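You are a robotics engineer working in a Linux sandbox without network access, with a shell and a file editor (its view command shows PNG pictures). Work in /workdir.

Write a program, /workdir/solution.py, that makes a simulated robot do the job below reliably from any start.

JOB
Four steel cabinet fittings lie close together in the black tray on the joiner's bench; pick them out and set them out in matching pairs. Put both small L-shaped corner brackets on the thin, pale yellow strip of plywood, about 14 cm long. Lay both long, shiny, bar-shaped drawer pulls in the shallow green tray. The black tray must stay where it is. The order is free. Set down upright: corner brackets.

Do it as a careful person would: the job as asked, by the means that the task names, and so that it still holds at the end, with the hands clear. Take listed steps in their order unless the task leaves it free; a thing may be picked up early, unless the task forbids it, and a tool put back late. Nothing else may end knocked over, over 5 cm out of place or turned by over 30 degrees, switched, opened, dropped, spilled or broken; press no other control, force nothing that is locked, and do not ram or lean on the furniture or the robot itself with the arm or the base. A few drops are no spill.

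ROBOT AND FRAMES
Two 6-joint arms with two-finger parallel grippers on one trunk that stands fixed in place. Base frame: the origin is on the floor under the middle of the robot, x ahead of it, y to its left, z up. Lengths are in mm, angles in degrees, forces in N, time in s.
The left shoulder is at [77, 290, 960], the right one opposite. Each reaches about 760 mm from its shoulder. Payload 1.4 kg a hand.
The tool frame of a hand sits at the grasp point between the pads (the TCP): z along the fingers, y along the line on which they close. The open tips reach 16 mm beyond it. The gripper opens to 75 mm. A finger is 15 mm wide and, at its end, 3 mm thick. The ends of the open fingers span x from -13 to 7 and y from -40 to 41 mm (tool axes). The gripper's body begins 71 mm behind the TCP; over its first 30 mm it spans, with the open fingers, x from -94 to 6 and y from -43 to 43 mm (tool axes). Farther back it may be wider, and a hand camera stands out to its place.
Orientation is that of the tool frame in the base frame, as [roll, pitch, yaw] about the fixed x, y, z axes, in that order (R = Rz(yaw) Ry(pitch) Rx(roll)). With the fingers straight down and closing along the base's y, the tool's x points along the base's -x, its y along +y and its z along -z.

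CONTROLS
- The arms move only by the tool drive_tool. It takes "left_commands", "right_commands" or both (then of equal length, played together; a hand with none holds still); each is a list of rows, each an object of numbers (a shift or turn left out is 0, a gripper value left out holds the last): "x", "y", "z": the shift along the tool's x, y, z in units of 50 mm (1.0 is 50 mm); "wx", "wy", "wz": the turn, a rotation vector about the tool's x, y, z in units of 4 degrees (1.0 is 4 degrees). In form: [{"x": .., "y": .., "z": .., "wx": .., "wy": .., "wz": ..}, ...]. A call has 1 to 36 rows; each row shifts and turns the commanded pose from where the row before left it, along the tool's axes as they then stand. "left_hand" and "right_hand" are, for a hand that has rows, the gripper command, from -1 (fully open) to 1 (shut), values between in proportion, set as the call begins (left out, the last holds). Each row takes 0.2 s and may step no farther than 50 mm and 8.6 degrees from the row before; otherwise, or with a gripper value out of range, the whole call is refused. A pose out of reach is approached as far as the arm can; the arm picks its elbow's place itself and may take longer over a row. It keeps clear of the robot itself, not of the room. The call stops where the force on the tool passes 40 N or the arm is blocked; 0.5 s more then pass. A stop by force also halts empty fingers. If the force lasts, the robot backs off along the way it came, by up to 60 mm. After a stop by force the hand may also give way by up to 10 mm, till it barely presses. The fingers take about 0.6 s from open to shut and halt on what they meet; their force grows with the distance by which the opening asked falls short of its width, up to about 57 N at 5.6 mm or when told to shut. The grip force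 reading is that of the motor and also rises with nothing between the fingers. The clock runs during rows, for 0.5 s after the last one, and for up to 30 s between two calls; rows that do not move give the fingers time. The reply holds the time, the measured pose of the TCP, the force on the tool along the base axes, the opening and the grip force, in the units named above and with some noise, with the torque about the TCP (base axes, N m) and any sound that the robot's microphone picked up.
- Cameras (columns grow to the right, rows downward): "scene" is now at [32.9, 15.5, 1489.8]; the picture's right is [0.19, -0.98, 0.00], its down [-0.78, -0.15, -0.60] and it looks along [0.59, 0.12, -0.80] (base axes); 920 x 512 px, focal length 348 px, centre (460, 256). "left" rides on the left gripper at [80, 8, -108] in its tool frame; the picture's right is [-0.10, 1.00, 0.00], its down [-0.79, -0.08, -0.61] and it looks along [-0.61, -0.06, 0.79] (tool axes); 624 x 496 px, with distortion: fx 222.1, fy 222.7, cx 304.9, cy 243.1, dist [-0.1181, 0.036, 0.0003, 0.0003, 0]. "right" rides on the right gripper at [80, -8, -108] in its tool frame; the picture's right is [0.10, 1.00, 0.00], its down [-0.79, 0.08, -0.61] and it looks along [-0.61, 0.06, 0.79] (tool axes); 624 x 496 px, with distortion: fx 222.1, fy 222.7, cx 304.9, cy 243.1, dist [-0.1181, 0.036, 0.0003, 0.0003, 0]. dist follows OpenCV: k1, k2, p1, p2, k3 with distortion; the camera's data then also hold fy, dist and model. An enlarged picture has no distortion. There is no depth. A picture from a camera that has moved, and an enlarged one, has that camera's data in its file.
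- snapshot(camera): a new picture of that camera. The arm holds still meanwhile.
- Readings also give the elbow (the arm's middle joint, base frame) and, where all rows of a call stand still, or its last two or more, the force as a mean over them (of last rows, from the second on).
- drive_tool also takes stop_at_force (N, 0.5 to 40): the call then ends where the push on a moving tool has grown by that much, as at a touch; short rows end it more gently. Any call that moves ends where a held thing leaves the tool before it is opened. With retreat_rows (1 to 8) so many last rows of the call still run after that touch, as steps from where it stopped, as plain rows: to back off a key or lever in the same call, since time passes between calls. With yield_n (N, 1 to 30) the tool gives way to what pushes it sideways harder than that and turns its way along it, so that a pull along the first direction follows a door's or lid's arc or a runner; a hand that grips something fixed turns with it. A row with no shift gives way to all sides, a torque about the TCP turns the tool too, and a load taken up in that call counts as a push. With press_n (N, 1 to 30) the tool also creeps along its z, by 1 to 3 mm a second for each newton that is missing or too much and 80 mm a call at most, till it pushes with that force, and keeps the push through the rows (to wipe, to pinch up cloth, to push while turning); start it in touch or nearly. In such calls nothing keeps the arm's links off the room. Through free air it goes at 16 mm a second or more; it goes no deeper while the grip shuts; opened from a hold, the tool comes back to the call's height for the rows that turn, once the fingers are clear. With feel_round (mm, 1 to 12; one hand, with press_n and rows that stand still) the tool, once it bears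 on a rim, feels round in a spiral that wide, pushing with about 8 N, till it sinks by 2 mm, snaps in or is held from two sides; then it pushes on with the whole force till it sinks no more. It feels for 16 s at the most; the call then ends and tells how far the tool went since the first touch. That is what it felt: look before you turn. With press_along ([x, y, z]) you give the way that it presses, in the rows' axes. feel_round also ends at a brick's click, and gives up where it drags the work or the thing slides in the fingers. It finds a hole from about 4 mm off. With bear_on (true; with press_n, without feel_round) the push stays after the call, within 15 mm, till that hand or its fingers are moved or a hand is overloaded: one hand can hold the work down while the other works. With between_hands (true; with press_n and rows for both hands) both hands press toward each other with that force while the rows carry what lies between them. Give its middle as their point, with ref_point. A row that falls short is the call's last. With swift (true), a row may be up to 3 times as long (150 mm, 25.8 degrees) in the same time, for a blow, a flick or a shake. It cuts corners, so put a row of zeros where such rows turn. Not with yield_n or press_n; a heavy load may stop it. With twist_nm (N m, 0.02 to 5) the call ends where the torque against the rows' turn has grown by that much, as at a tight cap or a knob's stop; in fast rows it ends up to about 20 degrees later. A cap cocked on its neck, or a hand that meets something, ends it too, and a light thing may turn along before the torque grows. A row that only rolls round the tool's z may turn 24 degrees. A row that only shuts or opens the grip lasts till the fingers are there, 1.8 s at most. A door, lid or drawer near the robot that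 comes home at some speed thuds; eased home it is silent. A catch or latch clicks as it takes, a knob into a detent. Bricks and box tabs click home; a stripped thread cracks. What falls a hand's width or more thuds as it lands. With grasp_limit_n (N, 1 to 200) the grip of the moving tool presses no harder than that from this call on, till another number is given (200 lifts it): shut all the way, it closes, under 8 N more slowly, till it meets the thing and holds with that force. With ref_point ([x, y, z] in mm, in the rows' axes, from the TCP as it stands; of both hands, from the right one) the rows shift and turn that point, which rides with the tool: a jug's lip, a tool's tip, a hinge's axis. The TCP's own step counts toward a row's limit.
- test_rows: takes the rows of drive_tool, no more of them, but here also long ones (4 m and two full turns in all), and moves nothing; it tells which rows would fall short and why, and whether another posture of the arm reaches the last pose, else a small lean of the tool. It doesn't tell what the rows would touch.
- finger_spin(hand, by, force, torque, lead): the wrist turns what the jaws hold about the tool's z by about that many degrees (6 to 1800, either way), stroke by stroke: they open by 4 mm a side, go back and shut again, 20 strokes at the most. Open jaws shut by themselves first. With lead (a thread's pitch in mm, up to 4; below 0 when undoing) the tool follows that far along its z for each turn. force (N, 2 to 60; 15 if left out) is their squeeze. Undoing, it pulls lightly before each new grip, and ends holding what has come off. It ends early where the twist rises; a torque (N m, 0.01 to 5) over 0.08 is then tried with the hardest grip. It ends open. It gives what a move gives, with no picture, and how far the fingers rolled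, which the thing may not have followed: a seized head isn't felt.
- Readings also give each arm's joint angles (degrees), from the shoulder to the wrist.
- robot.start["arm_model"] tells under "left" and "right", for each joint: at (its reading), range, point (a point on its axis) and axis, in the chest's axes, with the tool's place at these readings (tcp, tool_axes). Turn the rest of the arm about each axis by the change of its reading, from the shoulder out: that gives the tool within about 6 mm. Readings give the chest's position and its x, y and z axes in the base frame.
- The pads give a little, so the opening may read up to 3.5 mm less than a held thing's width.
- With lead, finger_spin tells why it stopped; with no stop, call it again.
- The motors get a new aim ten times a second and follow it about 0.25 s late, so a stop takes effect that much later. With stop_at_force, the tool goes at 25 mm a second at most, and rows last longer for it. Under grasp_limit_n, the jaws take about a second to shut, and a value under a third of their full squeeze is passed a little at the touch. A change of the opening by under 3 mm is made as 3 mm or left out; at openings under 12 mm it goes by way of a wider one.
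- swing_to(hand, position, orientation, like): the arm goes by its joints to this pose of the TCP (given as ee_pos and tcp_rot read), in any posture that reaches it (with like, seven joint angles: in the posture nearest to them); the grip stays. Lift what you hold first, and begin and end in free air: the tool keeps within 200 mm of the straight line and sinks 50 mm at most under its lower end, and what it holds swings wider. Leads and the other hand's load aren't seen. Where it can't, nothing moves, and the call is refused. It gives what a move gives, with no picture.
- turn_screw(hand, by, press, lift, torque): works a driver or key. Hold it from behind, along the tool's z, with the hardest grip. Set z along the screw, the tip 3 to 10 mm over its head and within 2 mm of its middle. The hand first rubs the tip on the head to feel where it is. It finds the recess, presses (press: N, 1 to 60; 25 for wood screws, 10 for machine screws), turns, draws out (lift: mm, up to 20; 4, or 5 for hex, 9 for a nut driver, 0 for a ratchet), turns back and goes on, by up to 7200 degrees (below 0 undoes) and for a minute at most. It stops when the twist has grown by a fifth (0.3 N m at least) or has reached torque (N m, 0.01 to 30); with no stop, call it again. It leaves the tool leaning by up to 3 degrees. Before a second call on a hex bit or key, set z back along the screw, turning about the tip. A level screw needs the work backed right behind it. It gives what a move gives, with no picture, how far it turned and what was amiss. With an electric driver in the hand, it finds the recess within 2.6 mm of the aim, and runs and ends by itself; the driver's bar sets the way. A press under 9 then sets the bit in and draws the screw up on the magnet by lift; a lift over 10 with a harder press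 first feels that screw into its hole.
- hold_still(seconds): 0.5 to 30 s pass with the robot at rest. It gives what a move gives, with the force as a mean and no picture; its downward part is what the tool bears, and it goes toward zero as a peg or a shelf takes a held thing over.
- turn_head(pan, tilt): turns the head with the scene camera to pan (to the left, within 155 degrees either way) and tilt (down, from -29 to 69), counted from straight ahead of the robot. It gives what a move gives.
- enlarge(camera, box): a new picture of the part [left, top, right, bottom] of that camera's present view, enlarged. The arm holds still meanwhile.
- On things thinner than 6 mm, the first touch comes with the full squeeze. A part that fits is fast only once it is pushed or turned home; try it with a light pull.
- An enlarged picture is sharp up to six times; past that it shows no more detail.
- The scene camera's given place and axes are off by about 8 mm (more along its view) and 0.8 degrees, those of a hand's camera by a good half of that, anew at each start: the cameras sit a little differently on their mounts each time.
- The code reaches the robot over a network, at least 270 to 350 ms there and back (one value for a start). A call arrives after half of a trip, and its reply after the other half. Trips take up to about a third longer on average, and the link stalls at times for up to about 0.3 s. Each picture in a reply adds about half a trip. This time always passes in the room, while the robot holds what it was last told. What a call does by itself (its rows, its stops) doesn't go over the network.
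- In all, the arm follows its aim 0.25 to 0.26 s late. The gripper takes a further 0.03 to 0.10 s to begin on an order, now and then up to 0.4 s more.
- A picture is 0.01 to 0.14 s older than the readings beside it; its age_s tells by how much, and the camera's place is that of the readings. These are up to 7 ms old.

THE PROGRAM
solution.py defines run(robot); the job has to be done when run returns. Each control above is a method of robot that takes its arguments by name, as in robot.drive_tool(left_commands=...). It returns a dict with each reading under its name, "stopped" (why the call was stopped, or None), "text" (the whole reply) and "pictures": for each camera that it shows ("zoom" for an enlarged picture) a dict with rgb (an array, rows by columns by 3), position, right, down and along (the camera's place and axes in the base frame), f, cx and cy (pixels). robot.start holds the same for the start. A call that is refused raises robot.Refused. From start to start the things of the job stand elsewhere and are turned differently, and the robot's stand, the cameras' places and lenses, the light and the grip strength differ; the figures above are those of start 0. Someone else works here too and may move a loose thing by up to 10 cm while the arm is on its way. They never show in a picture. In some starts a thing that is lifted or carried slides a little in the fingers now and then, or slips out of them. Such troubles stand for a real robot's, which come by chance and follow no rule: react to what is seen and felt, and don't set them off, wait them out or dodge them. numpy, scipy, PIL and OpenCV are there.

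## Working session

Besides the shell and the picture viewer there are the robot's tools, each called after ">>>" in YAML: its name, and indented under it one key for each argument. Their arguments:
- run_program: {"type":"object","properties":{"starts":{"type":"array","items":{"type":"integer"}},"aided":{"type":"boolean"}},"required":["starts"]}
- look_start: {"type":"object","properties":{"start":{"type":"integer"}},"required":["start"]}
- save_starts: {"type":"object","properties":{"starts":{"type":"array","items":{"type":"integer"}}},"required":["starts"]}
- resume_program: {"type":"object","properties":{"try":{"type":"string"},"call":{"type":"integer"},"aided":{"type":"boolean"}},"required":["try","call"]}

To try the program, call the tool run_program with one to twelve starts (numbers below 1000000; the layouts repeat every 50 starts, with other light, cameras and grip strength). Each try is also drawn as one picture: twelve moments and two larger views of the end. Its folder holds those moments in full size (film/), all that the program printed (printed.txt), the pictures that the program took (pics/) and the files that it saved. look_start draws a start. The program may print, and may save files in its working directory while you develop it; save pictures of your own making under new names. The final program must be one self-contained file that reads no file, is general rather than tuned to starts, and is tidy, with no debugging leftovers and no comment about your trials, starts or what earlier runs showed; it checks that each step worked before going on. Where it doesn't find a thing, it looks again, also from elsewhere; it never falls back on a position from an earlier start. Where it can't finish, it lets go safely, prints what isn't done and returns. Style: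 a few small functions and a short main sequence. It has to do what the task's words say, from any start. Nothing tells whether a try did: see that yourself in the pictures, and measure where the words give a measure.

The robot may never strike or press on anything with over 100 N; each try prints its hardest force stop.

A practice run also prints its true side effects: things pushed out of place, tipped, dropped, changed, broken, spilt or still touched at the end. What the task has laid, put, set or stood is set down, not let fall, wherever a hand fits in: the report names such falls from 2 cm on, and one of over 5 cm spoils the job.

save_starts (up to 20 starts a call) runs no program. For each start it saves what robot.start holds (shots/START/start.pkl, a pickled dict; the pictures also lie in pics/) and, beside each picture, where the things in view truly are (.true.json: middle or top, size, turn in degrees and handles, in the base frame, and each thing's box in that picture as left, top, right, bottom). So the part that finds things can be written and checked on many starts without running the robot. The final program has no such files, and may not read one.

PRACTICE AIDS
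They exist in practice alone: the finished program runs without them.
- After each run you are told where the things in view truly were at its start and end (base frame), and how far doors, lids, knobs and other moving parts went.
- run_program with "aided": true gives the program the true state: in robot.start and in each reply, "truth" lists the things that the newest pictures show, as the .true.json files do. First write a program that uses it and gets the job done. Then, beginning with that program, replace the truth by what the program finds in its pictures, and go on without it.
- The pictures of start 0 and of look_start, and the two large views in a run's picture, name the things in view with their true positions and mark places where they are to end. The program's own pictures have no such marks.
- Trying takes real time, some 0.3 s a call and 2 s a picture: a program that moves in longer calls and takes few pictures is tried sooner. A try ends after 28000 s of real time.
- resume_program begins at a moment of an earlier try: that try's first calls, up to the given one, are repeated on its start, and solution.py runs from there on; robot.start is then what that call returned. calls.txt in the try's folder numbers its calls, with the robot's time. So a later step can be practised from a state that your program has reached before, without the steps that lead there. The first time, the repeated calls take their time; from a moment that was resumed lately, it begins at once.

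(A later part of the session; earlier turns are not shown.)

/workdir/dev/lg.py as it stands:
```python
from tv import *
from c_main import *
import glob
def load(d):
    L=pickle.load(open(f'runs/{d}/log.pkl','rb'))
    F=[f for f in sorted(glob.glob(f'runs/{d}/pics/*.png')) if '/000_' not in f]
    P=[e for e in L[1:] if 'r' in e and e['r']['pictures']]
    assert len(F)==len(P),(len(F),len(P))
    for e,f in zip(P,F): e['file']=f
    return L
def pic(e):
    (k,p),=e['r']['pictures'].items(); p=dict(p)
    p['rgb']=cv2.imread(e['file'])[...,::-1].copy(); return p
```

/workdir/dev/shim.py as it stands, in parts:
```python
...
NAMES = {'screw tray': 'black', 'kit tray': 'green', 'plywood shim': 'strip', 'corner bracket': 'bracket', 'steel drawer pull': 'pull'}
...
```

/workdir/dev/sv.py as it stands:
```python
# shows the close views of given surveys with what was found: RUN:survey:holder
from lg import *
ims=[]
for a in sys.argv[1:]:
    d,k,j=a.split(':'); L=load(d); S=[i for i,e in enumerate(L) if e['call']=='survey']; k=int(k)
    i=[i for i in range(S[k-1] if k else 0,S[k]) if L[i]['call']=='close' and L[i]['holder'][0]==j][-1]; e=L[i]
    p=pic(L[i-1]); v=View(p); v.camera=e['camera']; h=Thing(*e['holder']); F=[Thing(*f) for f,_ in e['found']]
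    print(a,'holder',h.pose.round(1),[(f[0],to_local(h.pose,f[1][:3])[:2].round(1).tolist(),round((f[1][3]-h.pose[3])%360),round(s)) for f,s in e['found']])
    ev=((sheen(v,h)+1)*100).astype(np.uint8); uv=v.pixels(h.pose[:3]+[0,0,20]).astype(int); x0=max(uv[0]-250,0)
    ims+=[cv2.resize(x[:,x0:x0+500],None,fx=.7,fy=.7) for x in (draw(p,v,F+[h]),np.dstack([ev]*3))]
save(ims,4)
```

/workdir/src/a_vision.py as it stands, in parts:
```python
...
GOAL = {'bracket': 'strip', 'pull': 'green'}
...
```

>>> run_program:
  starts: [556787,31414,882168,489240,814651,990181,262150,681499,55372,945662,165470,119705]
  aided: true

```text
start 556787: the program ran to its end; ended at 446 s after 220 calls; force stops 0; side effects: bracket a was dropped, not set down; picture: runs/014_start556787/film.png
truly, at the start (base frame, mm): corner bracket middle [446.0, -43.0, 824.0], turned 0.0 degrees; plywood shim middle [340.0, -97.0, 804.0], turned 79.0 degrees; corner bracket middle [506.0, -43.0, 824.0], turned 0.0 degrees; steel drawer pull middle [480.0, -10.0, 809.0], turned 0.0 degrees; kit tray top [490.0, 120.0, 804.0], turned 0.0 degrees; steel drawer pull middle [485.0, 24.0, 809.0], turned 0.0 degrees; kit tray middle [490.0, 120.0, 815.0], turned 0.0 degrees; screw tray middle [490.0, -10.0, 822.0], turned 0.0 degrees; ash caul middle [560.0, 250.0, 817.0], turned -5.0 degrees
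truly, at the end (base frame, mm): corner bracket middle [375.0, -4.0, 820.0], turned -51.0 degrees; plywood shim middle [340.0, -97.0, 804.0], turned 79.0 degrees; corner bracket middle [337.0, -131.0, 828.0], turned -101.0 degrees; steel drawer pull middle [491.0, 146.0, 809.0], turned 0.0 degrees; kit tray top [490.0, 120.0, 804.0], turned 0.0 degrees; steel drawer pull middle [491.0, 103.0, 809.0], turned 0.0 degrees; ash caul middle [560.0, 250.0, 817.0], turned -5.0 degrees; bed slat middle [644.0, 420.0, 848.0], turned -4.0 degrees; kit tray middle [490.0, 120.0, 815.0], turned 0.0 degrees; bed slat middle [655.0, 370.0, 820.0], turned -4.0 degrees; bed slat middle [670.0, 470.0, 864.0], turned -4.0 degrees; bed slat middle [657.0, 438.0, 820.0], turned -4.0 degrees; mitred rail middle [604.0, -613.0, 822.0], turned 33.0 degrees; bed slat middle [654.0, 538.0, 864.0], turned -4.0 degrees; bed slat middle [644.0, 556.0, 848.0], turned -4.0 degrees; bed slat middle [655.0, 588.0, 880.0], turned -4.0 degrees
r bracket 4; l pull 4; r bracket 4; [dropped at 0.83] Setback: the bracket has slipped out.
l pull 3; Setback: not all fittings are in sight.
Setback: not all fittings are in sight.
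Setback: not all fittings are in sight.
Setback: not all fittings are in sight.
Setback: not all fittings are in sight.
Setback: not all fittings are in sight.
Setback: not all fittings are in sight.
Setback: not all fittings are in sight.
Not set down in its place: bracket
cpu 184 s

start 31414: the program ran to its end; ended at 424 s after 210 calls; force stops 0; side effects: none; picture: runs/014_start31414/film.png
truly, at the start (base frame, mm): corner bracket middle [496.0, 7.0, 824.0], turned 0.0 degrees; plywood shim middle [522.0, -144.0, 804.0], turned -17.0 degrees; corner bracket middle [556.0, 7.0, 824.0], turned 0.0 degrees; steel drawer pull middle [530.0, 40.0, 809.0], turned 0.0 degrees; kit tray top [540.0, 170.0, 804.0], turned 0.0 degrees; steel drawer pull middle [535.0, 74.0, 809.0], turned 0.0 degrees; screw tray middle [540.0, 40.0, 822.0], turned 0.0 degrees; kit tray middle [540.0, 170.0, 815.0], turned 0.0 degrees
truly, at the end (base frame, mm): corner bracket middle [491.0, -139.0, 828.0], turned -17.0 degrees; plywood shim middle [522.0, -144.0, 804.0], turned -17.0 degrees; corner bracket middle [556.0, -155.0, 828.0], turned -16.0 degrees; steel drawer pull middle [539.0, 155.0, 809.0], turned 0.0 degrees; kit tray top [540.0, 170.0, 804.0], turned 0.0 degrees; steel drawer pull middle [539.0, 197.0, 809.0], turned 0.0 degrees; ash caul middle [610.0, 300.0, 817.0], turned -5.0 degrees; kit tray middle [540.0, 170.0, 815.0], turned 0.0 degrees; mitred rail middle [654.0, -563.0, 822.0], turned 33.0 degrees; bed slat middle [694.0, 470.0, 848.0], turned -4.0 degrees; bed slat middle [705.0, 420.0, 820.0], turned -4.0 degrees
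l pull 4; r bracket 4; l pull 4; r bracket 4; [dropped at 0.73] Setback: the bracket has slipped out.
r bracket 4; done
cpu 125 s

start 882168: the program ran to its end; ended at 783 s after 388 calls; force stops 0; side effects: bracket a tipped; picture: runs/014_start882168/film.png
truly, at the start (base frame, mm): corner bracket middle [496.0, 7.0, 824.0], turned 0.0 degrees; plywood shim middle [555.0, -145.0, 804.0], turned 136.0 degrees; corner bracket middle [556.0, 7.0, 824.0], turned 0.0 degrees; steel drawer pull middle [530.0, 40.0, 809.0], turned 0.0 degrees; kit tray top [540.0, 170.0, 804.0], turned 0.0 degrees; steel drawer pull middle [535.0, 74.0, 809.0], turned 0.0 degrees; kit tray middle [540.0, 170.0, 815.0], turned 0.0 degrees; screw tray middle [540.0, 40.0, 822.0], turned 0.0 degrees; ash caul middle [610.0, 300.0, 817.0], turned -5.0 degrees
truly, at the end (base frame, mm): corner bracket middle [532.0, -125.0, 828.0], turned -42.0 degrees; plywood shim middle [555.0, -145.0, 804.0], turned 137.0 degrees; corner bracket middle [583.0, -171.0, 828.0], turned -88.0 degrees; steel drawer pull middle [541.0, 154.0, 809.0], turned 0.0 degrees; kit tray top [540.0, 170.0, 804.0], turned 0.0 degrees; steel drawer pull middle [541.0, 197.0, 809.0], turned 0.0 degrees; ash caul middle [610.0, 300.0, 817.0], turned -5.0 degrees; kit tray middle [540.0, 170.0, 815.0], turned 0.0 degrees; mitred rail middle [654.0, -563.0, 822.0], turned 33.0 degrees; bed slat middle [694.0, 470.0, 848.0], turned -4.0 degrees; bed slat middle [705.0, 420.0, 820.0], turned -4.0 degrees
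l pull 4; r bracket 4; l pull 4; r bracket 4; [dropped at 0.65] Setback: the bracket has slipped out.
r bracket 4; Setback: the fingers did not close on the bracket.
r bracket 4; Setback: the fingers did not close on the bracket.
r bracket 4; Setback: the fingers did not close on the bracket.
r bracket 4; Setback: the fingers did not close on the bracket.
r bracket 4; Setback: the fingers did not close on the bracket.
r bracket 4; Setback: the fingers did not close on the bracket.
r bracket 4; Setback: the fingers did not close on the bracket.
r bracket 4; done
cpu 272 s

start 489240: the program ran to its end; ended at 442 s after 217 calls; force stops 0; side effects: pull a tipped; pull a was dropped, not set down; steel drawer pull was let fall 7 cm into its place; picture: runs/014_start489240/film.png
truly, at the start (base frame, mm): corner bracket middle [496.0, 57.0, 824.0], turned 0.0 degrees; plywood shim middle [467.0, -123.0, 804.0], turned 166.0 degrees; corner bracket middle [556.0, 57.0, 824.0], turned 0.0 degrees; steel drawer pull middle [530.0, 90.0, 809.0], turned 0.0 degrees; kit tray top [585.0, 224.0, 804.0], turned -6.0 degrees; steel drawer pull middle [535.0, 124.0, 809.0], turned 0.0 degrees; screw tray middle [540.0, 90.0, 822.0], turned 0.0 degrees; kit tray middle [585.0, 224.0, 815.0], turned -6.0 degrees; ash caul middle [610.0, 350.0, 817.0], turned -5.0 degrees
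truly, at the end (base frame, mm): corner bracket middle [501.0, -133.0, 828.0], turned -13.0 degrees; plywood shim middle [467.0, -123.0, 804.0], turned 166.0 degrees; corner bracket middle [435.0, -115.0, 828.0], turned -14.0 degrees; steel drawer pull middle [590.0, 262.0, 809.0], turned -8.0 degrees; kit tray top [587.0, 237.0, 804.0], turned -9.0 degrees; steel drawer pull middle [556.0, 158.0, 805.0], turned -5.0 degrees; ash caul middle [610.0, 350.0, 817.0], turned -5.0 degrees; kit tray middle [587.0, 237.0, 815.0], turned -9.0 degrees; mitred rail middle [654.0, -513.0, 822.0], turned 33.0 degrees; bed slat middle [694.0, 520.0, 848.0], turned -4.0 degrees; screw tray middle [540.0, 81.0, 822.0], turned -3.0 degrees; bed slat middle [705.0, 470.0, 820.0], turned -4.0 degrees
l bracket 4; l pull 4; l pull 4; [dropped at 0.41] Setback: the pull has slipped out.
r bracket 3; Setback: not all fittings are in sight.
Setback: not all fittings are in sight.
Setback: not all fittings are in sight.
Setback: not all fittings are in sight.
Setback: not all fittings are in sight.
Setback: not all fittings are in sight.
Setback: not all fittings are in sight.
Setback: not all fittings are in sight.
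Not set down in its place: pull
cpu 166 s

start 814651: the program ran to its end; ended at 414 s after 215 calls; force stops 0; side effects: pull a tipped; picture: runs/014_start814651/film.png
truly, at the start (base frame, mm): corner bracket middle [496.0, -43.0, 824.0], turned 0.0 degrees; plywood shim middle [520.0, -243.0, 804.0], turned -151.0 degrees; corner bracket middle [556.0, -43.0, 824.0], turned 0.0 degrees; steel drawer pull middle [530.0, -10.0, 809.0], turned 0.0 degrees; kit tray top [540.0, 120.0, 804.0], turned 0.0 degrees; steel drawer pull middle [535.0, 24.0, 809.0], turned 0.0 degrees; kit tray middle [540.0, 120.0, 815.0], turned 0.0 degrees; screw tray middle [540.0, -10.0, 822.0], turned 0.0 degrees; ash caul middle [610.0, 250.0, 817.0], turned -5.0 degrees
truly, at the end (base frame, mm): corner bracket middle [549.0, -229.0, 828.0], turned -61.0 degrees; plywood shim middle [520.0, -243.0, 804.0], turned -150.0 degrees; corner bracket middle [489.0, -263.0, 828.0], turned -151.0 degrees; steel drawer pull middle [539.0, 151.0, 809.0], turned 1.0 degrees; kit tray top [541.0, 122.0, 804.0], turned 1.0 degrees; steel drawer pull middle [543.0, 95.0, 809.0], turned 1.0 degrees; ash caul middle [610.0, 250.0, 817.0], turned -5.0 degrees; kit tray middle [541.0, 122.0, 815.0], turned 1.0 degrees; bed slat middle [694.0, 420.0, 848.0], turned -4.0 degrees; bed slat middle [705.0, 370.0, 820.0], turned -4.0 degrees; mitred rail middle [654.0, -613.0, 822.0], turned 33.0 degrees; bed slat middle [707.0, 438.0, 820.0], turned -4.0 degrees; bed slat middle [720.0, 470.0, 864.0], turned -4.0 degrees; bed slat middle [704.0, 538.0, 864.0], turned -4.0 degrees
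l pull 3; r bracket 3; r bracket 4; l pull 4; [dropped at 0.69] Setback: the pull has slipped out.
l pull 4; done
cpu 119 s

start 990181: the program ran to its end; ended at 561 s after 255 calls; force stops 0; side effects: bracket a was dropped, not set down; picture: runs/014_start990181/film.png
truly, at the start (base frame, mm): corner bracket middle [546.0, 57.0, 824.0], turned 0.0 degrees; plywood shim middle [492.0, -74.0, 804.0], turned -118.0 degrees; corner bracket middle [606.0, 57.0, 824.0], turned 0.0 degrees; steel drawer pull middle [580.0, 90.0, 809.0], turned 0.0 degrees; kit tray top [590.0, 220.0, 804.0], turned 0.0 degrees; steel drawer pull middle [585.0, 124.0, 809.0], turned 0.0 degrees; screw tray middle [590.0, 90.0, 822.0], turned 0.0 degrees; kit tray middle [590.0, 220.0, 815.0], turned 0.0 degrees
truly, at the end (base frame, mm): corner bracket middle [519.0, -34.0, 828.0], turned 58.0 degrees; plywood shim middle [492.0, -74.0, 804.0], turned -118.0 degrees; corner bracket middle [613.0, 55.0, 824.0], turned 0.0 degrees; steel drawer pull middle [580.0, 90.0, 809.0], turned 0.0 degrees; kit tray top [590.0, 220.0, 804.0], turned 0.0 degrees; steel drawer pull middle [585.0, 124.0, 809.0], turned 0.0 degrees; kit tray middle [590.0, 220.0, 815.0], turned 0.0 degrees; ash caul middle [660.0, 350.0, 817.0], turned -5.0 degrees; mitred rail middle [704.0, -513.0, 822.0], turned 33.0 degrees
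l bracket 2; [dropped at 0.96] Setback: the bracket has slipped out.
l bracket 2; Setback: the fingers did not close on the bracket.
r bracket 2; Setback: the fingers did not close on the bracket.
r bracket 2; Setback: the fingers did not close on the bracket.
l bracket 2; Setback: the fingers did not close on the bracket.
r bracket 2; Setback: the fingers did not close on the bracket.
r bracket 2; Setback: the fingers did not close on the bracket.
l bracket 2; Setback: the fingers did not close on the bracket.
r bracket 2; Setback: the fingers did not close on the bracket.
Not set down in its place: pull, pull, bracket, bracket
cpu 191 s

start 262150: the program ran to its end; ended at 430 s after 219 calls; force stops 0; side effects: bracket a tipped; bracket a was dropped, not set down; picture: runs/014_start262150/film.png
truly, at the start (base frame, mm): corner bracket middle [546.0, 7.0, 824.0], turned 0.0 degrees; plywood shim middle [570.0, -186.0, 804.0], turned 133.0 degrees; corner bracket middle [606.0, 7.0, 824.0], turned 0.0 degrees; steel drawer pull middle [580.0, 40.0, 809.0], turned 0.0 degrees; kit tray top [590.0, 170.0, 804.0], turned 0.0 degrees; steel drawer pull middle [585.0, 74.0, 809.0], turned 0.0 degrees; kit tray middle [590.0, 170.0, 815.0], turned 0.0 degrees; screw tray middle [590.0, 40.0, 822.0], turned 0.0 degrees; ash caul middle [660.0, 300.0, 817.0], turned -5.0 degrees
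truly, at the end (base frame, mm): corner bracket middle [571.0, -74.0, 816.0], turned -27.0 degrees; plywood shim middle [570.0, -186.0, 804.0], turned 133.0 degrees; corner bracket middle [551.0, -162.0, 828.0], turned -47.0 degrees; steel drawer pull middle [593.0, 154.0, 809.0], turned 0.0 degrees; kit tray top [590.0, 170.0, 804.0], turned 0.0 degrees; steel drawer pull middle [592.0, 197.0, 809.0], turned -1.0 degrees; kit tray middle [590.0, 170.0, 815.0], turned 0.0 degrees; ash caul middle [660.0, 300.0, 817.0], turned -5.0 degrees
l pull 4; r bracket 4; [dropped at 0.82] Setback: the bracket has slipped out.
l pull 3; r bracket 3; Setback: not all fittings are in sight.
Setback: not all fittings are in sight.
Setback: not all fittings are in sight.
Setback: not all fittings are in sight.
Setback: not all fittings are in sight.
Setback: not all fittings are in sight.
Setback: not all fittings are in sight.
Setback: not all fittings are in sight.
Not set down in its place: bracket
cpu 176 s

start 681499: the program ran to its end; ended at 435 s after 218 calls; force stops 0; side effects: pull a was dropped, not set down; steel drawer pull was let fall 7 cm into its place; picture: runs/014_start681499/film.png
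truly, at the start (base frame, mm): corner bracket middle [496.0, 7.0, 824.0], turned 0.0 degrees; plywood shim middle [609.0, -134.0, 804.0], turned 154.0 degrees; corner bracket middle [556.0, 7.0, 824.0], turned 0.0 degrees; steel drawer pull middle [530.0, 40.0, 809.0], turned 0.0 degrees; kit tray top [540.0, 170.0, 804.0], turned 0.0 degrees; steel drawer pull middle [535.0, 74.0, 809.0], turned 0.0 degrees; kit tray middle [540.0, 170.0, 815.0], turned 0.0 degrees; screw tray middle [540.0, 40.0, 822.0], turned 0.0 degrees; ash caul middle [610.0, 300.0, 817.0], turned -5.0 degrees
truly, at the end (base frame, mm): corner bracket middle [581.0, -118.0, 828.0], turned -26.0 degrees; plywood shim middle [609.0, -134.0, 804.0], turned 154.0 degrees; corner bracket middle [641.0, -148.0, 828.0], turned -26.0 degrees; steel drawer pull middle [543.0, 195.0, 809.0], turned 0.0 degrees; kit tray top [540.0, 168.0, 804.0], turned 0.0 degrees; steel drawer pull middle [531.0, 142.0, 809.0], turned 0.0 degrees; ash caul middle [610.0, 300.0, 817.0], turned -5.0 degrees; kit tray middle [540.0, 168.0, 815.0], turned 0.0 degrees; mitred rail middle [654.0, -563.0, 822.0], turned 33.0 degrees; bed slat middle [694.0, 470.0, 848.0], turned -4.0 degrees; bed slat middle [705.0, 420.0, 820.0], turned -4.0 degrees
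l pull 4; [dropped at 0.46] Setback: the pull has slipped out.
r bracket 4; l pull 4; r bracket 4; l pull 4; Setback: there is no way to take and place the pull.
l pull 4; Setback: there is no way to take and place the pull.
l pull 4; Setback: there is no way to take and place the pull.
l pull 4; Setback: there is no way to take and place the pull.
l pull 4; Setback: there is no way to take and place the pull.
l pull 4; Setback: there is no way to take and place the pull.
l pull 4; Setback: there is no way to take and place the pull.
l pull 4; Setback: there is no way to take and place the pull.
Not set down in its place: pull
cpu 148 s

start 55372: the program ran to its end; ended at 563 s after 277 calls; force stops 0; side effects: pull a tipped; bracket a tipped; picture: runs/014_start55372/film.png
truly, at the start (base frame, mm): corner bracket middle [446.0, 7.0, 824.0], turned 0.0 degrees; plywood shim middle [467.0, -113.0, 804.0], turned 174.0 degrees; corner bracket middle [506.0, 7.0, 824.0], turned 0.0 degrees; steel drawer pull middle [480.0, 40.0, 809.0], turned 0.0 degrees; kit tray top [490.0, 170.0, 804.0], turned 0.0 degrees; steel drawer pull middle [485.0, 74.0, 809.0], turned 0.0 degrees; kit tray middle [490.0, 170.0, 815.0], turned 0.0 degrees; screw tray middle [490.0, 40.0, 822.0], turned 0.0 degrees; ash caul middle [560.0, 300.0, 817.0], turned -5.0 degrees
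truly, at the end (base frame, mm): corner bracket middle [503.0, -111.0, 828.0], turned 75.0 degrees; plywood shim middle [467.0, -113.0, 804.0], turned 174.0 degrees; corner bracket middle [436.0, -107.0, 828.0], turned -6.0 degrees; steel drawer pull middle [515.0, 142.0, 834.0], turned 0.0 degrees; kit tray top [490.0, 170.0, 804.0], turned 0.0 degrees; steel drawer pull middle [489.0, 198.0, 809.0], turned 0.0 degrees; ash caul middle [560.0, 300.0, 817.0], turned -5.0 degrees; kit tray middle [490.0, 170.0, 815.0], turned 0.0 degrees; mitred rail middle [604.0, -563.0, 822.0], turned 33.0 degrees; bed slat middle [644.0, 470.0, 848.0], turned -4.0 degrees; bed slat middle [655.0, 420.0, 820.0], turned -4.0 degrees; bed slat middle [657.0, 488.0, 820.0], turned -4.0 degrees; bed slat middle [670.0, 520.0, 864.0], turned -4.0 degrees; bed slat middle [654.0, 588.0, 864.0], turned -4.0 degrees; bed slat middle [644.0, 606.0, 848.0], turned -4.0 degrees; screw tray middle [490.0, 42.0, 822.0], turned 0.0 degrees
r bracket 4; l pull 4; Setback: the pull has slipped out.
l pull 4; r bracket 4; [dropped at 0.70] Setback: the bracket has slipped out.
r bracket 4; l pull 4; Setback: not all fittings are in sight.
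Setback: not all fittings are in sight.
Setback: not all fittings are in sight.
Setback: not all fittings are in sight.
Setback: not all fittings are in sight.
Setback: not all fittings are in sight.
Setback: not all fittings are in sight.
Not set down in its place: pull
cpu 213 s

start 945662: the program ran to its end; ended at 447 s after 222 calls; force stops 0; side effects: bracket a tipped; bracket a was dropped, not set down; picture: runs/014_start945662/film.png
truly, at the start (base frame, mm): corner bracket middle [446.0, 7.0, 824.0], turned 0.0 degrees; plywood shim middle [499.0, -106.0, 804.0], turned -84.0 degrees; corner bracket middle [506.0, 7.0, 824.0], turned 0.0 degrees; steel drawer pull middle [480.0, 40.0, 809.0], turned 0.0 degrees; kit tray top [490.0, 170.0, 804.0], turned 0.0 degrees; steel drawer pull middle [485.0, 74.0, 809.0], turned 0.0 degrees; kit tray middle [490.0, 170.0, 815.0], turned 0.0 degrees; screw tray middle [490.0, 40.0, 822.0], turned 0.0 degrees; ash caul middle [560.0, 300.0, 817.0], turned -5.0 degrees
truly, at the end (base frame, mm): corner bracket middle [514.0, -55.0, 806.0], turned 151.0 degrees; plywood shim middle [499.0, -106.0, 804.0], turned -84.0 degrees; corner bracket middle [501.0, -138.0, 828.0], turned -84.0 degrees; steel drawer pull middle [491.0, 196.0, 809.0], turned 0.0 degrees; kit tray top [490.0, 170.0, 804.0], turned 0.0 degrees; steel drawer pull middle [489.0, 156.0, 809.0], turned 0.0 degrees; ash caul middle [560.0, 300.0, 817.0], turned -5.0 degrees; kit tray middle [490.0, 170.0, 815.0], turned 0.0 degrees; mitred rail middle [604.0, -563.0, 822.0], turned 33.0 degrees; bed slat middle [644.0, 470.0, 848.0], turned -4.0 degrees; bed slat middle [655.0, 420.0, 820.0], turned -4.0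 degrees; bed slat middle [657.0, 488.0, 820.0], turned -4.0 degrees; bed slat middle [670.0, 520.0, 864.0], turned -4.0 degrees; bed slat middle [654.0, 588.0, 864.0], turned -4.0 degrees; bed slat middle [644.0, 606.0, 848.0], turned -4.0 degrees; screw tray middle [490.0, 43.0, 822.0], turned 1.0 degrees
r bracket 4; l pull 4; r bracket 4; [dropped at 0.53] Setback: the bracket has slipped out.
l pull 3; Setback: not all fittings are in sight.
Setback: not all fittings are in sight.
Setback: not all fittings are in sight.
Setback: not all fittings are in sight.
Setback: not all fittings are in sight.
Setback: not all fittings are in sight.
Setback: not all fittings are in sight.
Setback: not all fittings are in sight.
Not set down in its place: bracket
cpu 176 s

start 165470: the program ran to its end; ended at 465 s after 232 calls; force stops 0; side effects: pull a was dropped, not set down; steel drawer pull was let fall 6 cm into its place; picture: runs/014_start165470/film.png
truly, at the start (base frame, mm): corner bracket middle [446.0, 57.0, 824.0], turned 0.0 degrees; plywood shim middle [526.0, -136.0, 804.0], turned 61.0 degrees; corner bracket middle [506.0, 57.0, 824.0], turned 0.0 degrees; steel drawer pull middle [480.0, 90.0, 809.0], turned 0.0 degrees; kit tray top [490.0, 220.0, 804.0], turned 0.0 degrees; steel drawer pull middle [485.0, 124.0, 809.0], turned 0.0 degrees; kit tray middle [490.0, 220.0, 815.0], turned 0.0 degrees; screw tray middle [490.0, 90.0, 822.0], turned 0.0 degrees; ash caul middle [560.0, 350.0, 817.0], turned -5.0 degrees
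truly, at the end (base frame, mm): corner bracket middle [509.0, -165.0, 828.0], turned -120.0 degrees; plywood shim middle [526.0, -136.0, 804.0], turned 61.0 degrees; corner bracket middle [543.0, -112.0, 828.0], turned 58.0 degrees; steel drawer pull middle [491.0, 198.0, 809.0], turned -1.0 degrees; kit tray top [491.0, 216.0, 804.0], turned 0.0 degrees; steel drawer pull middle [493.0, 243.0, 809.0], turned -1.0 degrees; ash caul middle [560.0, 350.0, 817.0], turned -5.0 degrees; kit tray middle [491.0, 216.0, 815.0], turned 0.0 degrees; mitred rail middle [604.0, -513.0, 822.0], turned 33.0 degrees; bed slat middle [644.0, 520.0, 848.0], turned -4.0 degrees; bed slat middle [655.0, 470.0, 820.0], turned -4.0 degrees; screw tray middle [491.0, 88.0, 822.0], turned 0.0 degrees; bed slat middle [657.0, 538.0, 820.0], turned -4.0 degrees; bed slat middle [670.0, 570.0, 864.0], turned -4.0 degrees
l pull 4; [dropped at 0.64] Setback: the pull has slipped out.
l pull 4; l bracket 4; l pull 4; Setback: the pull has slipped out.
r bracket 4; l pull 4; done
cpu 142 s

start 119705: the program ran to its end; ended at 406 s after 204 calls; force stops 0; side effects: none; picture: runs/014_start119705/film.png
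truly, at the start (base frame, mm): corner bracket middle [496.0, 7.0, 824.0], turned 0.0 degrees; plywood shim middle [483.0, -210.0, 804.0], turned 12.0 degrees; corner bracket middle [556.0, 7.0, 824.0], turned 0.0 degrees; steel drawer pull middle [530.0, 40.0, 809.0], turned 0.0 degrees; kit tray top [513.0, 181.0, 804.0], turned -179.0 degrees; steel drawer pull middle [535.0, 74.0, 809.0], turned 0.0 degrees; kit tray middle [513.0, 181.0, 815.0], turned -179.0 degrees; screw tray middle [540.0, 40.0, 822.0], turned 0.0 degrees; ash caul middle [610.0, 300.0, 817.0], turned -5.0 degrees
truly, at the end (base frame, mm): corner bracket middle [450.0, -217.0, 828.0], turned -78.0 degrees; plywood shim middle [483.0, -210.0, 804.0], turned 12.0 degrees; corner bracket middle [515.0, -205.0, 828.0], turned 7.0 degrees; steel drawer pull middle [514.0, 164.0, 809.0], turned 0.0 degrees; kit tray top [513.0, 181.0, 804.0], turned -179.0 degrees; steel drawer pull middle [513.0, 207.0, 809.0], turned 0.0 degrees; kit tray middle [513.0, 181.0, 815.0], turned -179.0 degrees; ash caul middle [610.0, 300.0, 817.0], turned -5.0 degrees; mitred rail middle [654.0, -563.0, 822.0], turned 33.0 degrees; bed slat middle [694.0, 470.0, 848.0], turned -4.0 degrees; bed slat middle [705.0, 420.0, 820.0], turned -4.0 degrees
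l pull 4; r bracket 4; [dropped at 0.66] Setback: the bracket has slipped out.
r bracket 4; l pull 4; l bracket 4; done
cpu 133 s
```

```bash
cd /workdir && python3 dev/sv.py 014_start990181:0:black 014_start814651:0:black 012_start155536:0:black 014_start990181:2:black
```

```text
014_start990181:0:black holder [597.   83.1 800.   -0.1] [('bracket', [-60.7, -33.0], 270, 199)]
014_start814651:0:black holder [542.   -7.3 800.    0.6] [('pull', [-10.4, -10.9], 360, 1127), ('pull', [-5.3, 22.9], 360, 1154), ('bracket', [-3.0, -32.0], 269, 467)]
012_start155536:0:black holder [590.3 -20.  800.   -0.2] [('pull', [-9.7, -11.1], 0, 1061), ('pull', [-5.2, 22.6], 0, 1137), ('bracket', [-3.1, -32.5], 268, 331)]
014_start990181:2:black holder [601.2  84.6 800.    0.1] [('bracket', [4.5, 5.6], 89, 116)]
```

View /workdir/dev/m.png

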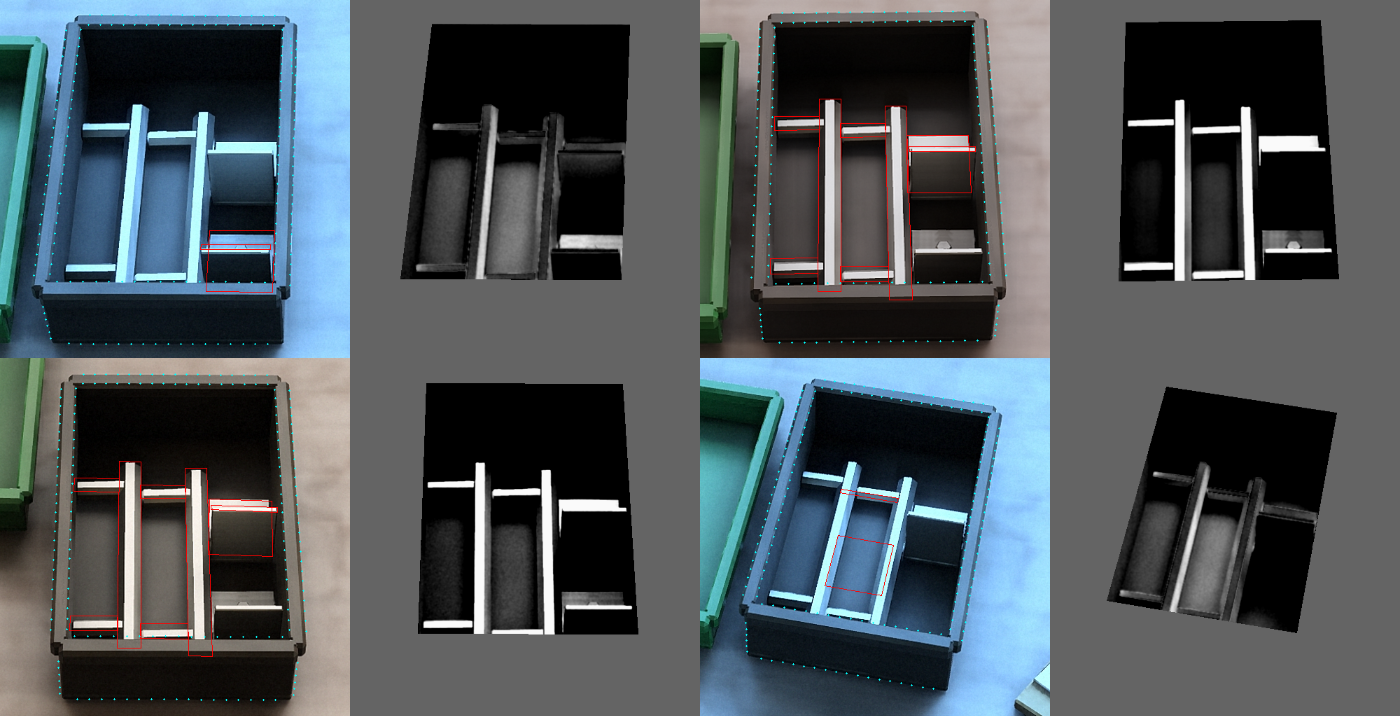

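```bash
cd /workdir && cat dev/t19.py; sed -n 20,60p dev/tv.py; python3 - <<'E'
import sys; sys.path.insert(0,'dev')
from lg import *
import os
for d in sorted(glob.glob('runs/01[0-4]*')):
    L=load(os.path.basename(d)); C=[e for e in L if e['call']=='close']
    print(os.path.basename(d),len(C),'kinds' in C[0] if C else '', 'truth' in L[0]['r'],end=' | ')
E
```

```text
# detector over all logged close views; compares with nominal places (black) or with the logged find
from lg import *
import a_vision as A
from multiprocessing import Pool
NOM=[('bracket',(-62.5,-33),270),('bracket',(-2.5,-33),270),('pull',(-10,-11.5),0),('pull',(-5,22.5),0)]
def work(d):
    L=load(d); out=[]; C=[i for i,e in enumerate(L) if e['call']=='close']
    for k in range(0,min(len(C),15)-2,3):
        if k//3 not in eval(sys.argv[2]): continue
        o='%s:%d '%(d,k//3); known=[]; A.REST.clear()
        for i in C[k:k+3]:
            e=L[i]; v=View(pic(L[i-1])); v.camera=e['camera']; h=Thing(*e['holder'])
            F=A.find_fittings(v,h,known,['pull','pull','bracket','bracket']); known+=F
            for f in F:
                o+='%s%s%.0f'%(f.kind[0],h.kind[0],A.SCORES[id(f)][0])
                if h.kind=='black':
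                    e=min((np.r_[to_local(h.pose,f.pose[:3])[:2]-p,(f.pose[3]-h.pose[3]-y+180)%360-180] for kk,p,y in NOM if kk==f.kind),key=np.linalg.norm)
                    if abs(e).max()>2.5: o+='!%s'%e.round()
                o+=' '
        r={}
        for h,kk,m in A.REST: r[kk[0]+h[0]]=max(r.get(kk[0]+h[0],-999),m)
        out.append(o+('' if len(known)==4 else 'COUNT ')+'| '+' '.join('%s%.0f'%x for x in r.items() if x[1]>(30 if x[0][0]=='b' else 300)))
    return out
if __name__=='__main__':
    for r in Pool(2).map(work,[d[5:] for d in sorted(glob.glob('runs/'+sys.argv[1]))]): print('\n'.join(r))
            if abs(u).max()<2000: cv2.circle(im,tuple(np.round((u+.5)*z-.5).astype(int).tolist()),1,col,-1)
    for t in things:
        if t.kind in COLOUR or t.kind=='fingers': dots(to_world(t.pose,edge_points(t,view.eye,[o for o in things if o.kind in COLOUR])[:,:3]),(0,255,255))
        else:
            for lo,hi in BOXES[t.kind]:
                c=np.array([[lo[0],lo[1],hi[2]],[hi[0],lo[1],hi[2]],hi,[lo[0],hi[1],hi[2]]])
                cv2.polylines(im,[np.round((view.pixels(to_world(t.pose,c))+.5)*z-.5).astype(np.int32)],True,(255,0,0),1)
    return im
def save(ims,n,name='dev/m.png'):
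    h=max(i.shape[0] for i in ims); w=max(i.shape[1] for i in ims)
    ims=[np.pad(i,((0,h-i.shape[0]),(0,w-i.shape[1]),(0,0))) for i in ims]; ims+=[ims[0]*0]*(-len(ims)%n)
    cv2.imwrite(name,np.vstack([np.hstack(ims[i:i+n]) for i in range(0,len(ims),n)])[...,::-1])
def rv(R): return Rotation.from_matrix(R[:3,:3]).as_rotvec(degrees=True)
010_start0 15 False True | 010_start17 15 False True | 010_start26 24 False True | 010_start29 15 False True | 010_start3 15 False True | 010_start36 15 False True | 010_start5 24 False True | 010_start8 15 False True | 011_start106 15 False False | 011_start107 15 False False | 011_start109 24 False False | 011_start112 24 False False | 011_start113 24 False False | 011_start119 18 False False | 011_start126 15 False False | 011_start136 15 False False | 011_start137 24 False False | 011_start139 24 False False | 011_start143 15 False False | 011_start149 15 False False | 012_start155536 37 True True | 012_start264109 36 True True | 012_start348820 34 True True | 012_start481213 18 True True | 012_start570031 21 True True | 012_start617702 19 True True | 012_start733439 30 True True | 012_start902743 19 True True | 013_start268853 15 True True | 013_start376951 15 True True | 013_start654159 15 True True | 013_start684704 15 True True | 013_start724985 15 True True | 013_start733439 15 True True | 013_start776839 15 True True | 013_start778820 47 True True | 013_start834820 15 True True | 013_start883388 15 True True | 013_start968127 15 True True | 013_start989230 15 True True | 014_start119705 19 True True | 014_start165470 21 True True | 014_start262150 46 True True | 014_start31414 19 True True | 014_start489240 45 True True | 014_start55372 47 True True | 014_start556787 45 True True | 014_start681499 36 True True | 014_start814651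 20 True True | 014_start882168 47 True True | 014_start945662 45 True True | 014_start990181 36 True True | 
```

```bash
cd /workdir && python3 - <<'E'
import sys; sys.path.insert(0,'dev')
from lg import *
for d in ('014_start55372','014_start165470'):
    L=load(d); D=[e for e in L if e['call']=='drive_tool']
    for i,e in enumerate(D):
        if e['r']['stopped'] and not any('hand' in k for k in e['kw']):
            print(d,e['n'],e['r']['stopped'][:50])
            for q in D[i-6:i+1]:
                r=q['r']; s='left' if 'left_commands' in q['kw'] else 'right'
                print('  ',q['n'],r['time'],r[s+'_ee_pos'],r[s+'_tcp_rot'],r[s+'_contact_force'],r[s+'_grip_width'],r[s+'_grasp_force'],[(t['centre'],t['yaw'],t['tilt']) for t in r['truth'] if 'pull' in t['name']])
E
```

```text
014_start55372 78 stopped in row 5 (left hand): the held thing left 
   72 153.1 [478.1, 30.6, 822.5] [177.1, 25.0, 178.4] [-0.4, -0.1, 1.3] 28.4 0.1 [([480.0, 41.0, 809.0], 0.0, 2), ([485.0, 74.0, 809.0], 0.0, 1)]
   73 154.3 [479.1, 30.0, 822.8] [177.3, 25.2, 178.5] [-1.9, 2.0, 0.6] 28.4 0.1 [([480.0, 41.0, 809.0], 0.0, 2), ([485.0, 74.0, 809.0], 0.0, 1)]
   74 156.4 [480.0, 29.4, 823.0] [177.6, 25.4, 178.5] [1.6, -1.6, 0.9] 10.2 49.9 [([480.0, 40.0, 809.0], 0.0, 2), ([485.0, 74.0, 809.0], 0.0, 1)]
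   75 157.6 [480.2, 29.3, 823.4] [177.6, 25.4, 178.6] [2.8, -2.9, -1.0] 10.2 49.6 [([480.0, 40.0, 809.0], 0.0, 2), ([485.0, 74.0, 809.0], 0.0, 1)]
   76 159.0 [478.7, 30.4, 826.4] [177.5, 25.1, 178.5] [0.5, -1.3, -2.6] 10.2 49.8 [([478.0, 41.0, 812.0], 0.0, 2), ([485.0, 75.0, 809.0], 0.0, 1)]
   77 160.7 [479.8, 29.6, 846.6] [177.6, 25.2, 178.5] [-0.4, -0.5, -2.7] 10.2 49.6 [([480.0, 40.0, 832.0], 0.0, 2), ([485.0, 75.0, 809.0], 0.0, 1)]
   78 162.8 [481.3, 28.3, 885.5] [178.2, 26.0, 178.7] [-0.9, 0.0, -0.3] 0.0 38.7 [([475.0, 20.0, 820.0], -15.0, 113), ([485.0, 75.0, 809.0], 0.0, 1)]
014_start165470 144 stopped in row 4 (left hand): the held thing left 
   138 279.7 [476.6, 78.6, 823.4] [179.3, 26.6, 177.1] [-0.5, 0.1, 3.0] 29.1 0.1 [([480.0, 91.0, 809.0], 0.0, 2), ([493.0, 243.0, 809.0], -1.0, 2)]
   139 280.9 [476.5, 78.2, 823.7] [179.3, 26.7, 177.1] [-2.6, 2.3, 0.7] 29.1 0.1 [([480.0, 91.0, 809.0], 0.0, 2), ([493.0, 243.0, 809.0], -1.0, 2)]
   140 283.0 [476.7, 78.2, 823.8] [179.3, 26.7, 177.1] [-1.1, 1.1, 0.4] 9.9 55.0 [([480.0, 92.0, 809.0], 0.0, 2), ([493.0, 243.0, 809.0], -1.0, 2)]
   141 284.3 [477.5, 78.8, 824.2] [179.4, 26.7, 177.2] [0.4, 0.1, -2.1] 9.9 55.0 [([480.0, 92.0, 809.0], 0.0, 2), ([493.0, 243.0, 809.0], -1.0, 2)]
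   142 285.7 [476.8, 78.1, 828.6] [179.4, 26.8, 177.1] [2.7, -2.6, -1.8] 9.9 54.8 [([480.0, 92.0, 813.0], 0.0, 2), ([493.0, 243.0, 809.0], -1.0, 2)]
   143 287.4 [475.5, 78.9, 845.2] [179.3, 26.6, 177.0] [-0.3, 0.3, -2.0] 9.9 54.9 [([479.0, 93.0, 830.0], 0.0, 1), ([493.0, 243.0, 809.0], -1.0, 2)]
   144 289.5 [477.9, 77.5, 880.9] [179.3, 26.9, 177.0] [0.9, 0.6, 0.4] 0.0 41.7 [([478.0, 97.0, 809.0], 3.0, 2), ([493.0, 243.0, 809.0], -1.0, 2)]
```

```bash
cd /workdir && python3 - <<'E'
import sys; sys.path.insert(0,'dev')
from lg import *
TT=lambda r:' '.join(NAMES[t['name']][:3]+'%d,%d,%d/%d/%d'%(*t['centre'],t['yaw'],t['tilt']) for t in sorted(r.get('truth',[]),key=lambda t:t['name']) if NAMES.get(t['name']) in GOAL and 'centre' in t)
L=load('014_start55372'); last=None
for e in L:
    if 'r' in e and e['r'].get('truth'): last=e
    if e['call']=='note' and e['tag'] in('shut','lifted','opened'): print(last['n'],e['tag'],last['r'].get(e['side']+'_grip_width'),TT(last['r']))
    if e['call']=='survey' and last['n']<240: print(last['n'],'SURVEY',[(k[:3],p.round(0).astype(int).tolist()) for k,p in e['things'][3:]])
E
python3 dev/sv.py 014_start55372:2:black 014_start55372:5:black 014_start55372:6:green 014_start556787:4:bench
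```

```text
20 SURVEY [('pul', [490, 14, 804, 0]), ('pul', [495, 47, 804, 0]), ('bra', [497, -9, 804, 271]), ('bra', [437, -7, 804, 270])]
33 shut 2.0 bra446,7,824/0/0 bra509,8,824/2/0 pul480,40,809/0/2 pul485,74,809/0/1
38 lifted 2.0 bra446,7,824/0/0 bra508,7,885/2/1 pul480,41,809/0/2 pul485,74,809/0/1
49 opened 14.2 bra446,7,824/0/0 bra436,-107,828/-7/0 pul480,41,809/0/2 pul485,74,809/0/1
61 SURVEY [('bra', [427, -119, 808, 263]), ('pul', [490, 14, 804, 0]), ('pul', [495, 48, 804, 0]), ('bra', [437, -7, 804, 268])]
74 shut 10.2 bra446,7,824/0/0 bra436,-107,828/-7/0 pul480,40,809/0/2 pul485,74,809/0/1
86 SURVEY [('bra', [425, -117, 808, 263]), ('pul', [493, 49, 804, 0]), ('pul', [502, 7, 804, 169]), ('bra', [435, -10, 804, 270])]
99 shut 9.9 bra446,7,824/0/0 bra436,-107,828/-7/0 pul475,22,820/-15/112 pul485,75,809/0/0
103 lifted 9.9 bra446,7,824/0/0 bra436,-107,828/-7/0 pul475,22,820/-15/112 pul485,74,868/0/0
113 opened 22.1 bra446,7,824/0/0 bra436,-107,828/-7/0 pul475,22,820/-15/112 pul489,198,809/0/2
125 SURVEY [('pul', [498, 173, 804, 0]), ('bra', [424, -116, 808, 263]), ('pul', [467, 20, 804, 344]), ('bra', [434, -5, 804, 270])]
136 shut 2.0 bra445,7,824/0/0 bra436,-107,828/-7/0 pul475,22,820/-15/113 pul489,198,809/0/2
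140 lifted 2.0 bra445,8,882/0/1 bra436,-107,828/-7/0 pul477,28,821/-15/90 pul489,198,809/0/2
152 SURVEY [('pul', [502, 171, 804, 0]), ('bra', [429, -118, 808, 263]), ('pul', [469, 20, 804, 344]), ('bra', [457, -73, 800, 21])]
165 shut 2.0 bra438,-41,820/-70/89 bra436,-107,828/-7/0 pul477,28,821/-15/90 pul489,198,809/0/2
169 lifted 2.0 bra438,-41,872/-149/89 bra436,-107,828/-7/0 pul477,28,821/-15/90 pul489,198,809/0/2
181 opened 13.9 bra503,-111,828/75/90 bra436,-107,828/-6/0 pul477,28,821/-15/90 pul489,198,809/0/2
193 SURVEY [('pul', [502, 171, 804, 0]), ('bra', [429, -117, 808, 263]), ('bra', [471, -119, 808, 262]), ('pul', [467, 20, 804, 344])]
206 shut 9.9 bra503,-111,828/75/90 bra436,-107,828/-6/0 pul478,30,821/-16/90 pul489,198,809/0/2
210 lifted 9.9 bra503,-111,828/75/90 bra436,-107,828/-6/0 pul476,31,878/-15/90 pul489,198,809/0/2
222 opened 22.1 bra503,-111,828/75/90 bra436,-107,828/-6/0 pul515,142,834/0/90 pul489,198,809/0/2
235 SURVEY [('pul', [502, 171, 804, 0]), ('bra', [429, -118, 808, 263]), ('bra', [471, -120, 808, 262])]
014_start55372:2:black holder [498.5  26.4 800.   -0.2] [('pull', [-5.3, 22.8], 360, 1173), ('pull', [3.7, -19.4], 170, 494), ('bracket', [-63.5, -36.5], 270, 345)]
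014_start55372:5:black holder [501.9  27.6 800.   -0.2] [('pull', [-34.8, -7.5], 344, 427)]
014_start55372:6:green holder [503.7 153.7 800.   -0.3] [('pull', [-1.3, 16.9], 360, 1199)]
014_start556787:4:bench holder [493.3 -96.6 800.   -0. ] []Traceback (most recent call last):
  File "/workdir/dev/sv.py", line 10, in <module>
    ims+=[cv2.resize(x[:,x0:x0+500],None,fx=.7,fy=.7) for x in (draw(p,v,F+[h]),np.dstack([ev]*3))]
                                                                ~~~~^^^^^^^^^^^
  File "/workdir/dev/tv.py", line 24, in draw
    for lo,hi in BOXES[t.kind]:
                 ~~~~~^^^^^^^^
KeyError: 'bench'
```

View /workdir/dev/m.png

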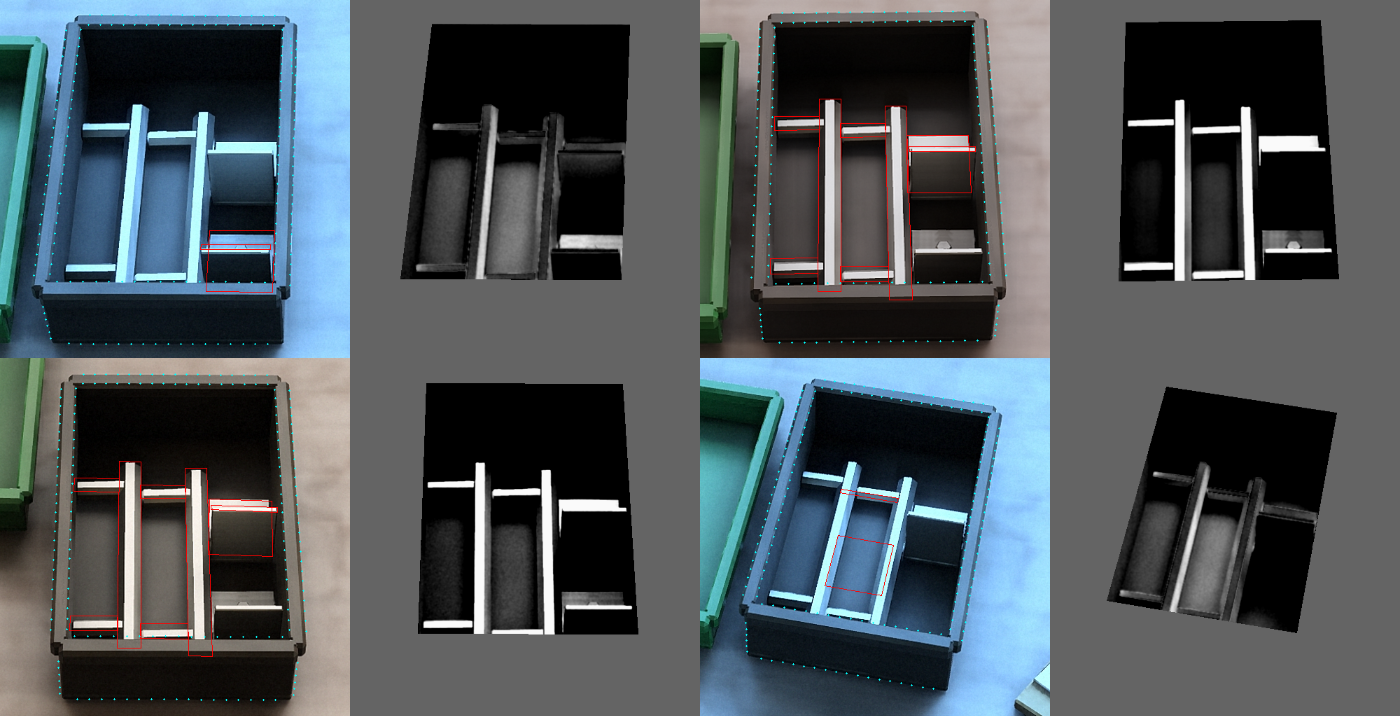

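```bash
cd /workdir && sed -i "s/draw(p,v,F+\[h\])/draw(p,v,F+[h][:h.kind!='bench'])/" dev/sv.py && python3 dev/sv.py 014_start55372:2:black 014_start55372:5:black 014_start55372:6:green 014_start556787:4:bench
```

```text
014_start55372:2:black holder [498.5  26.4 800.   -0.2] [('pull', [-5.3, 22.8], 360, 1173), ('pull', [3.7, -19.4], 170, 494), ('bracket', [-63.5, -36.5], 270, 345)]
014_start55372:5:black holder [501.9  27.6 800.   -0.2] [('pull', [-34.8, -7.5], 344, 427)]
014_start55372:6:green holder [503.7 153.7 800.   -0.3] [('pull', [-1.3, 16.9], 360, 1199)]
014_start556787:4:bench holder [493.3 -96.6 800.   -0. ] []
```

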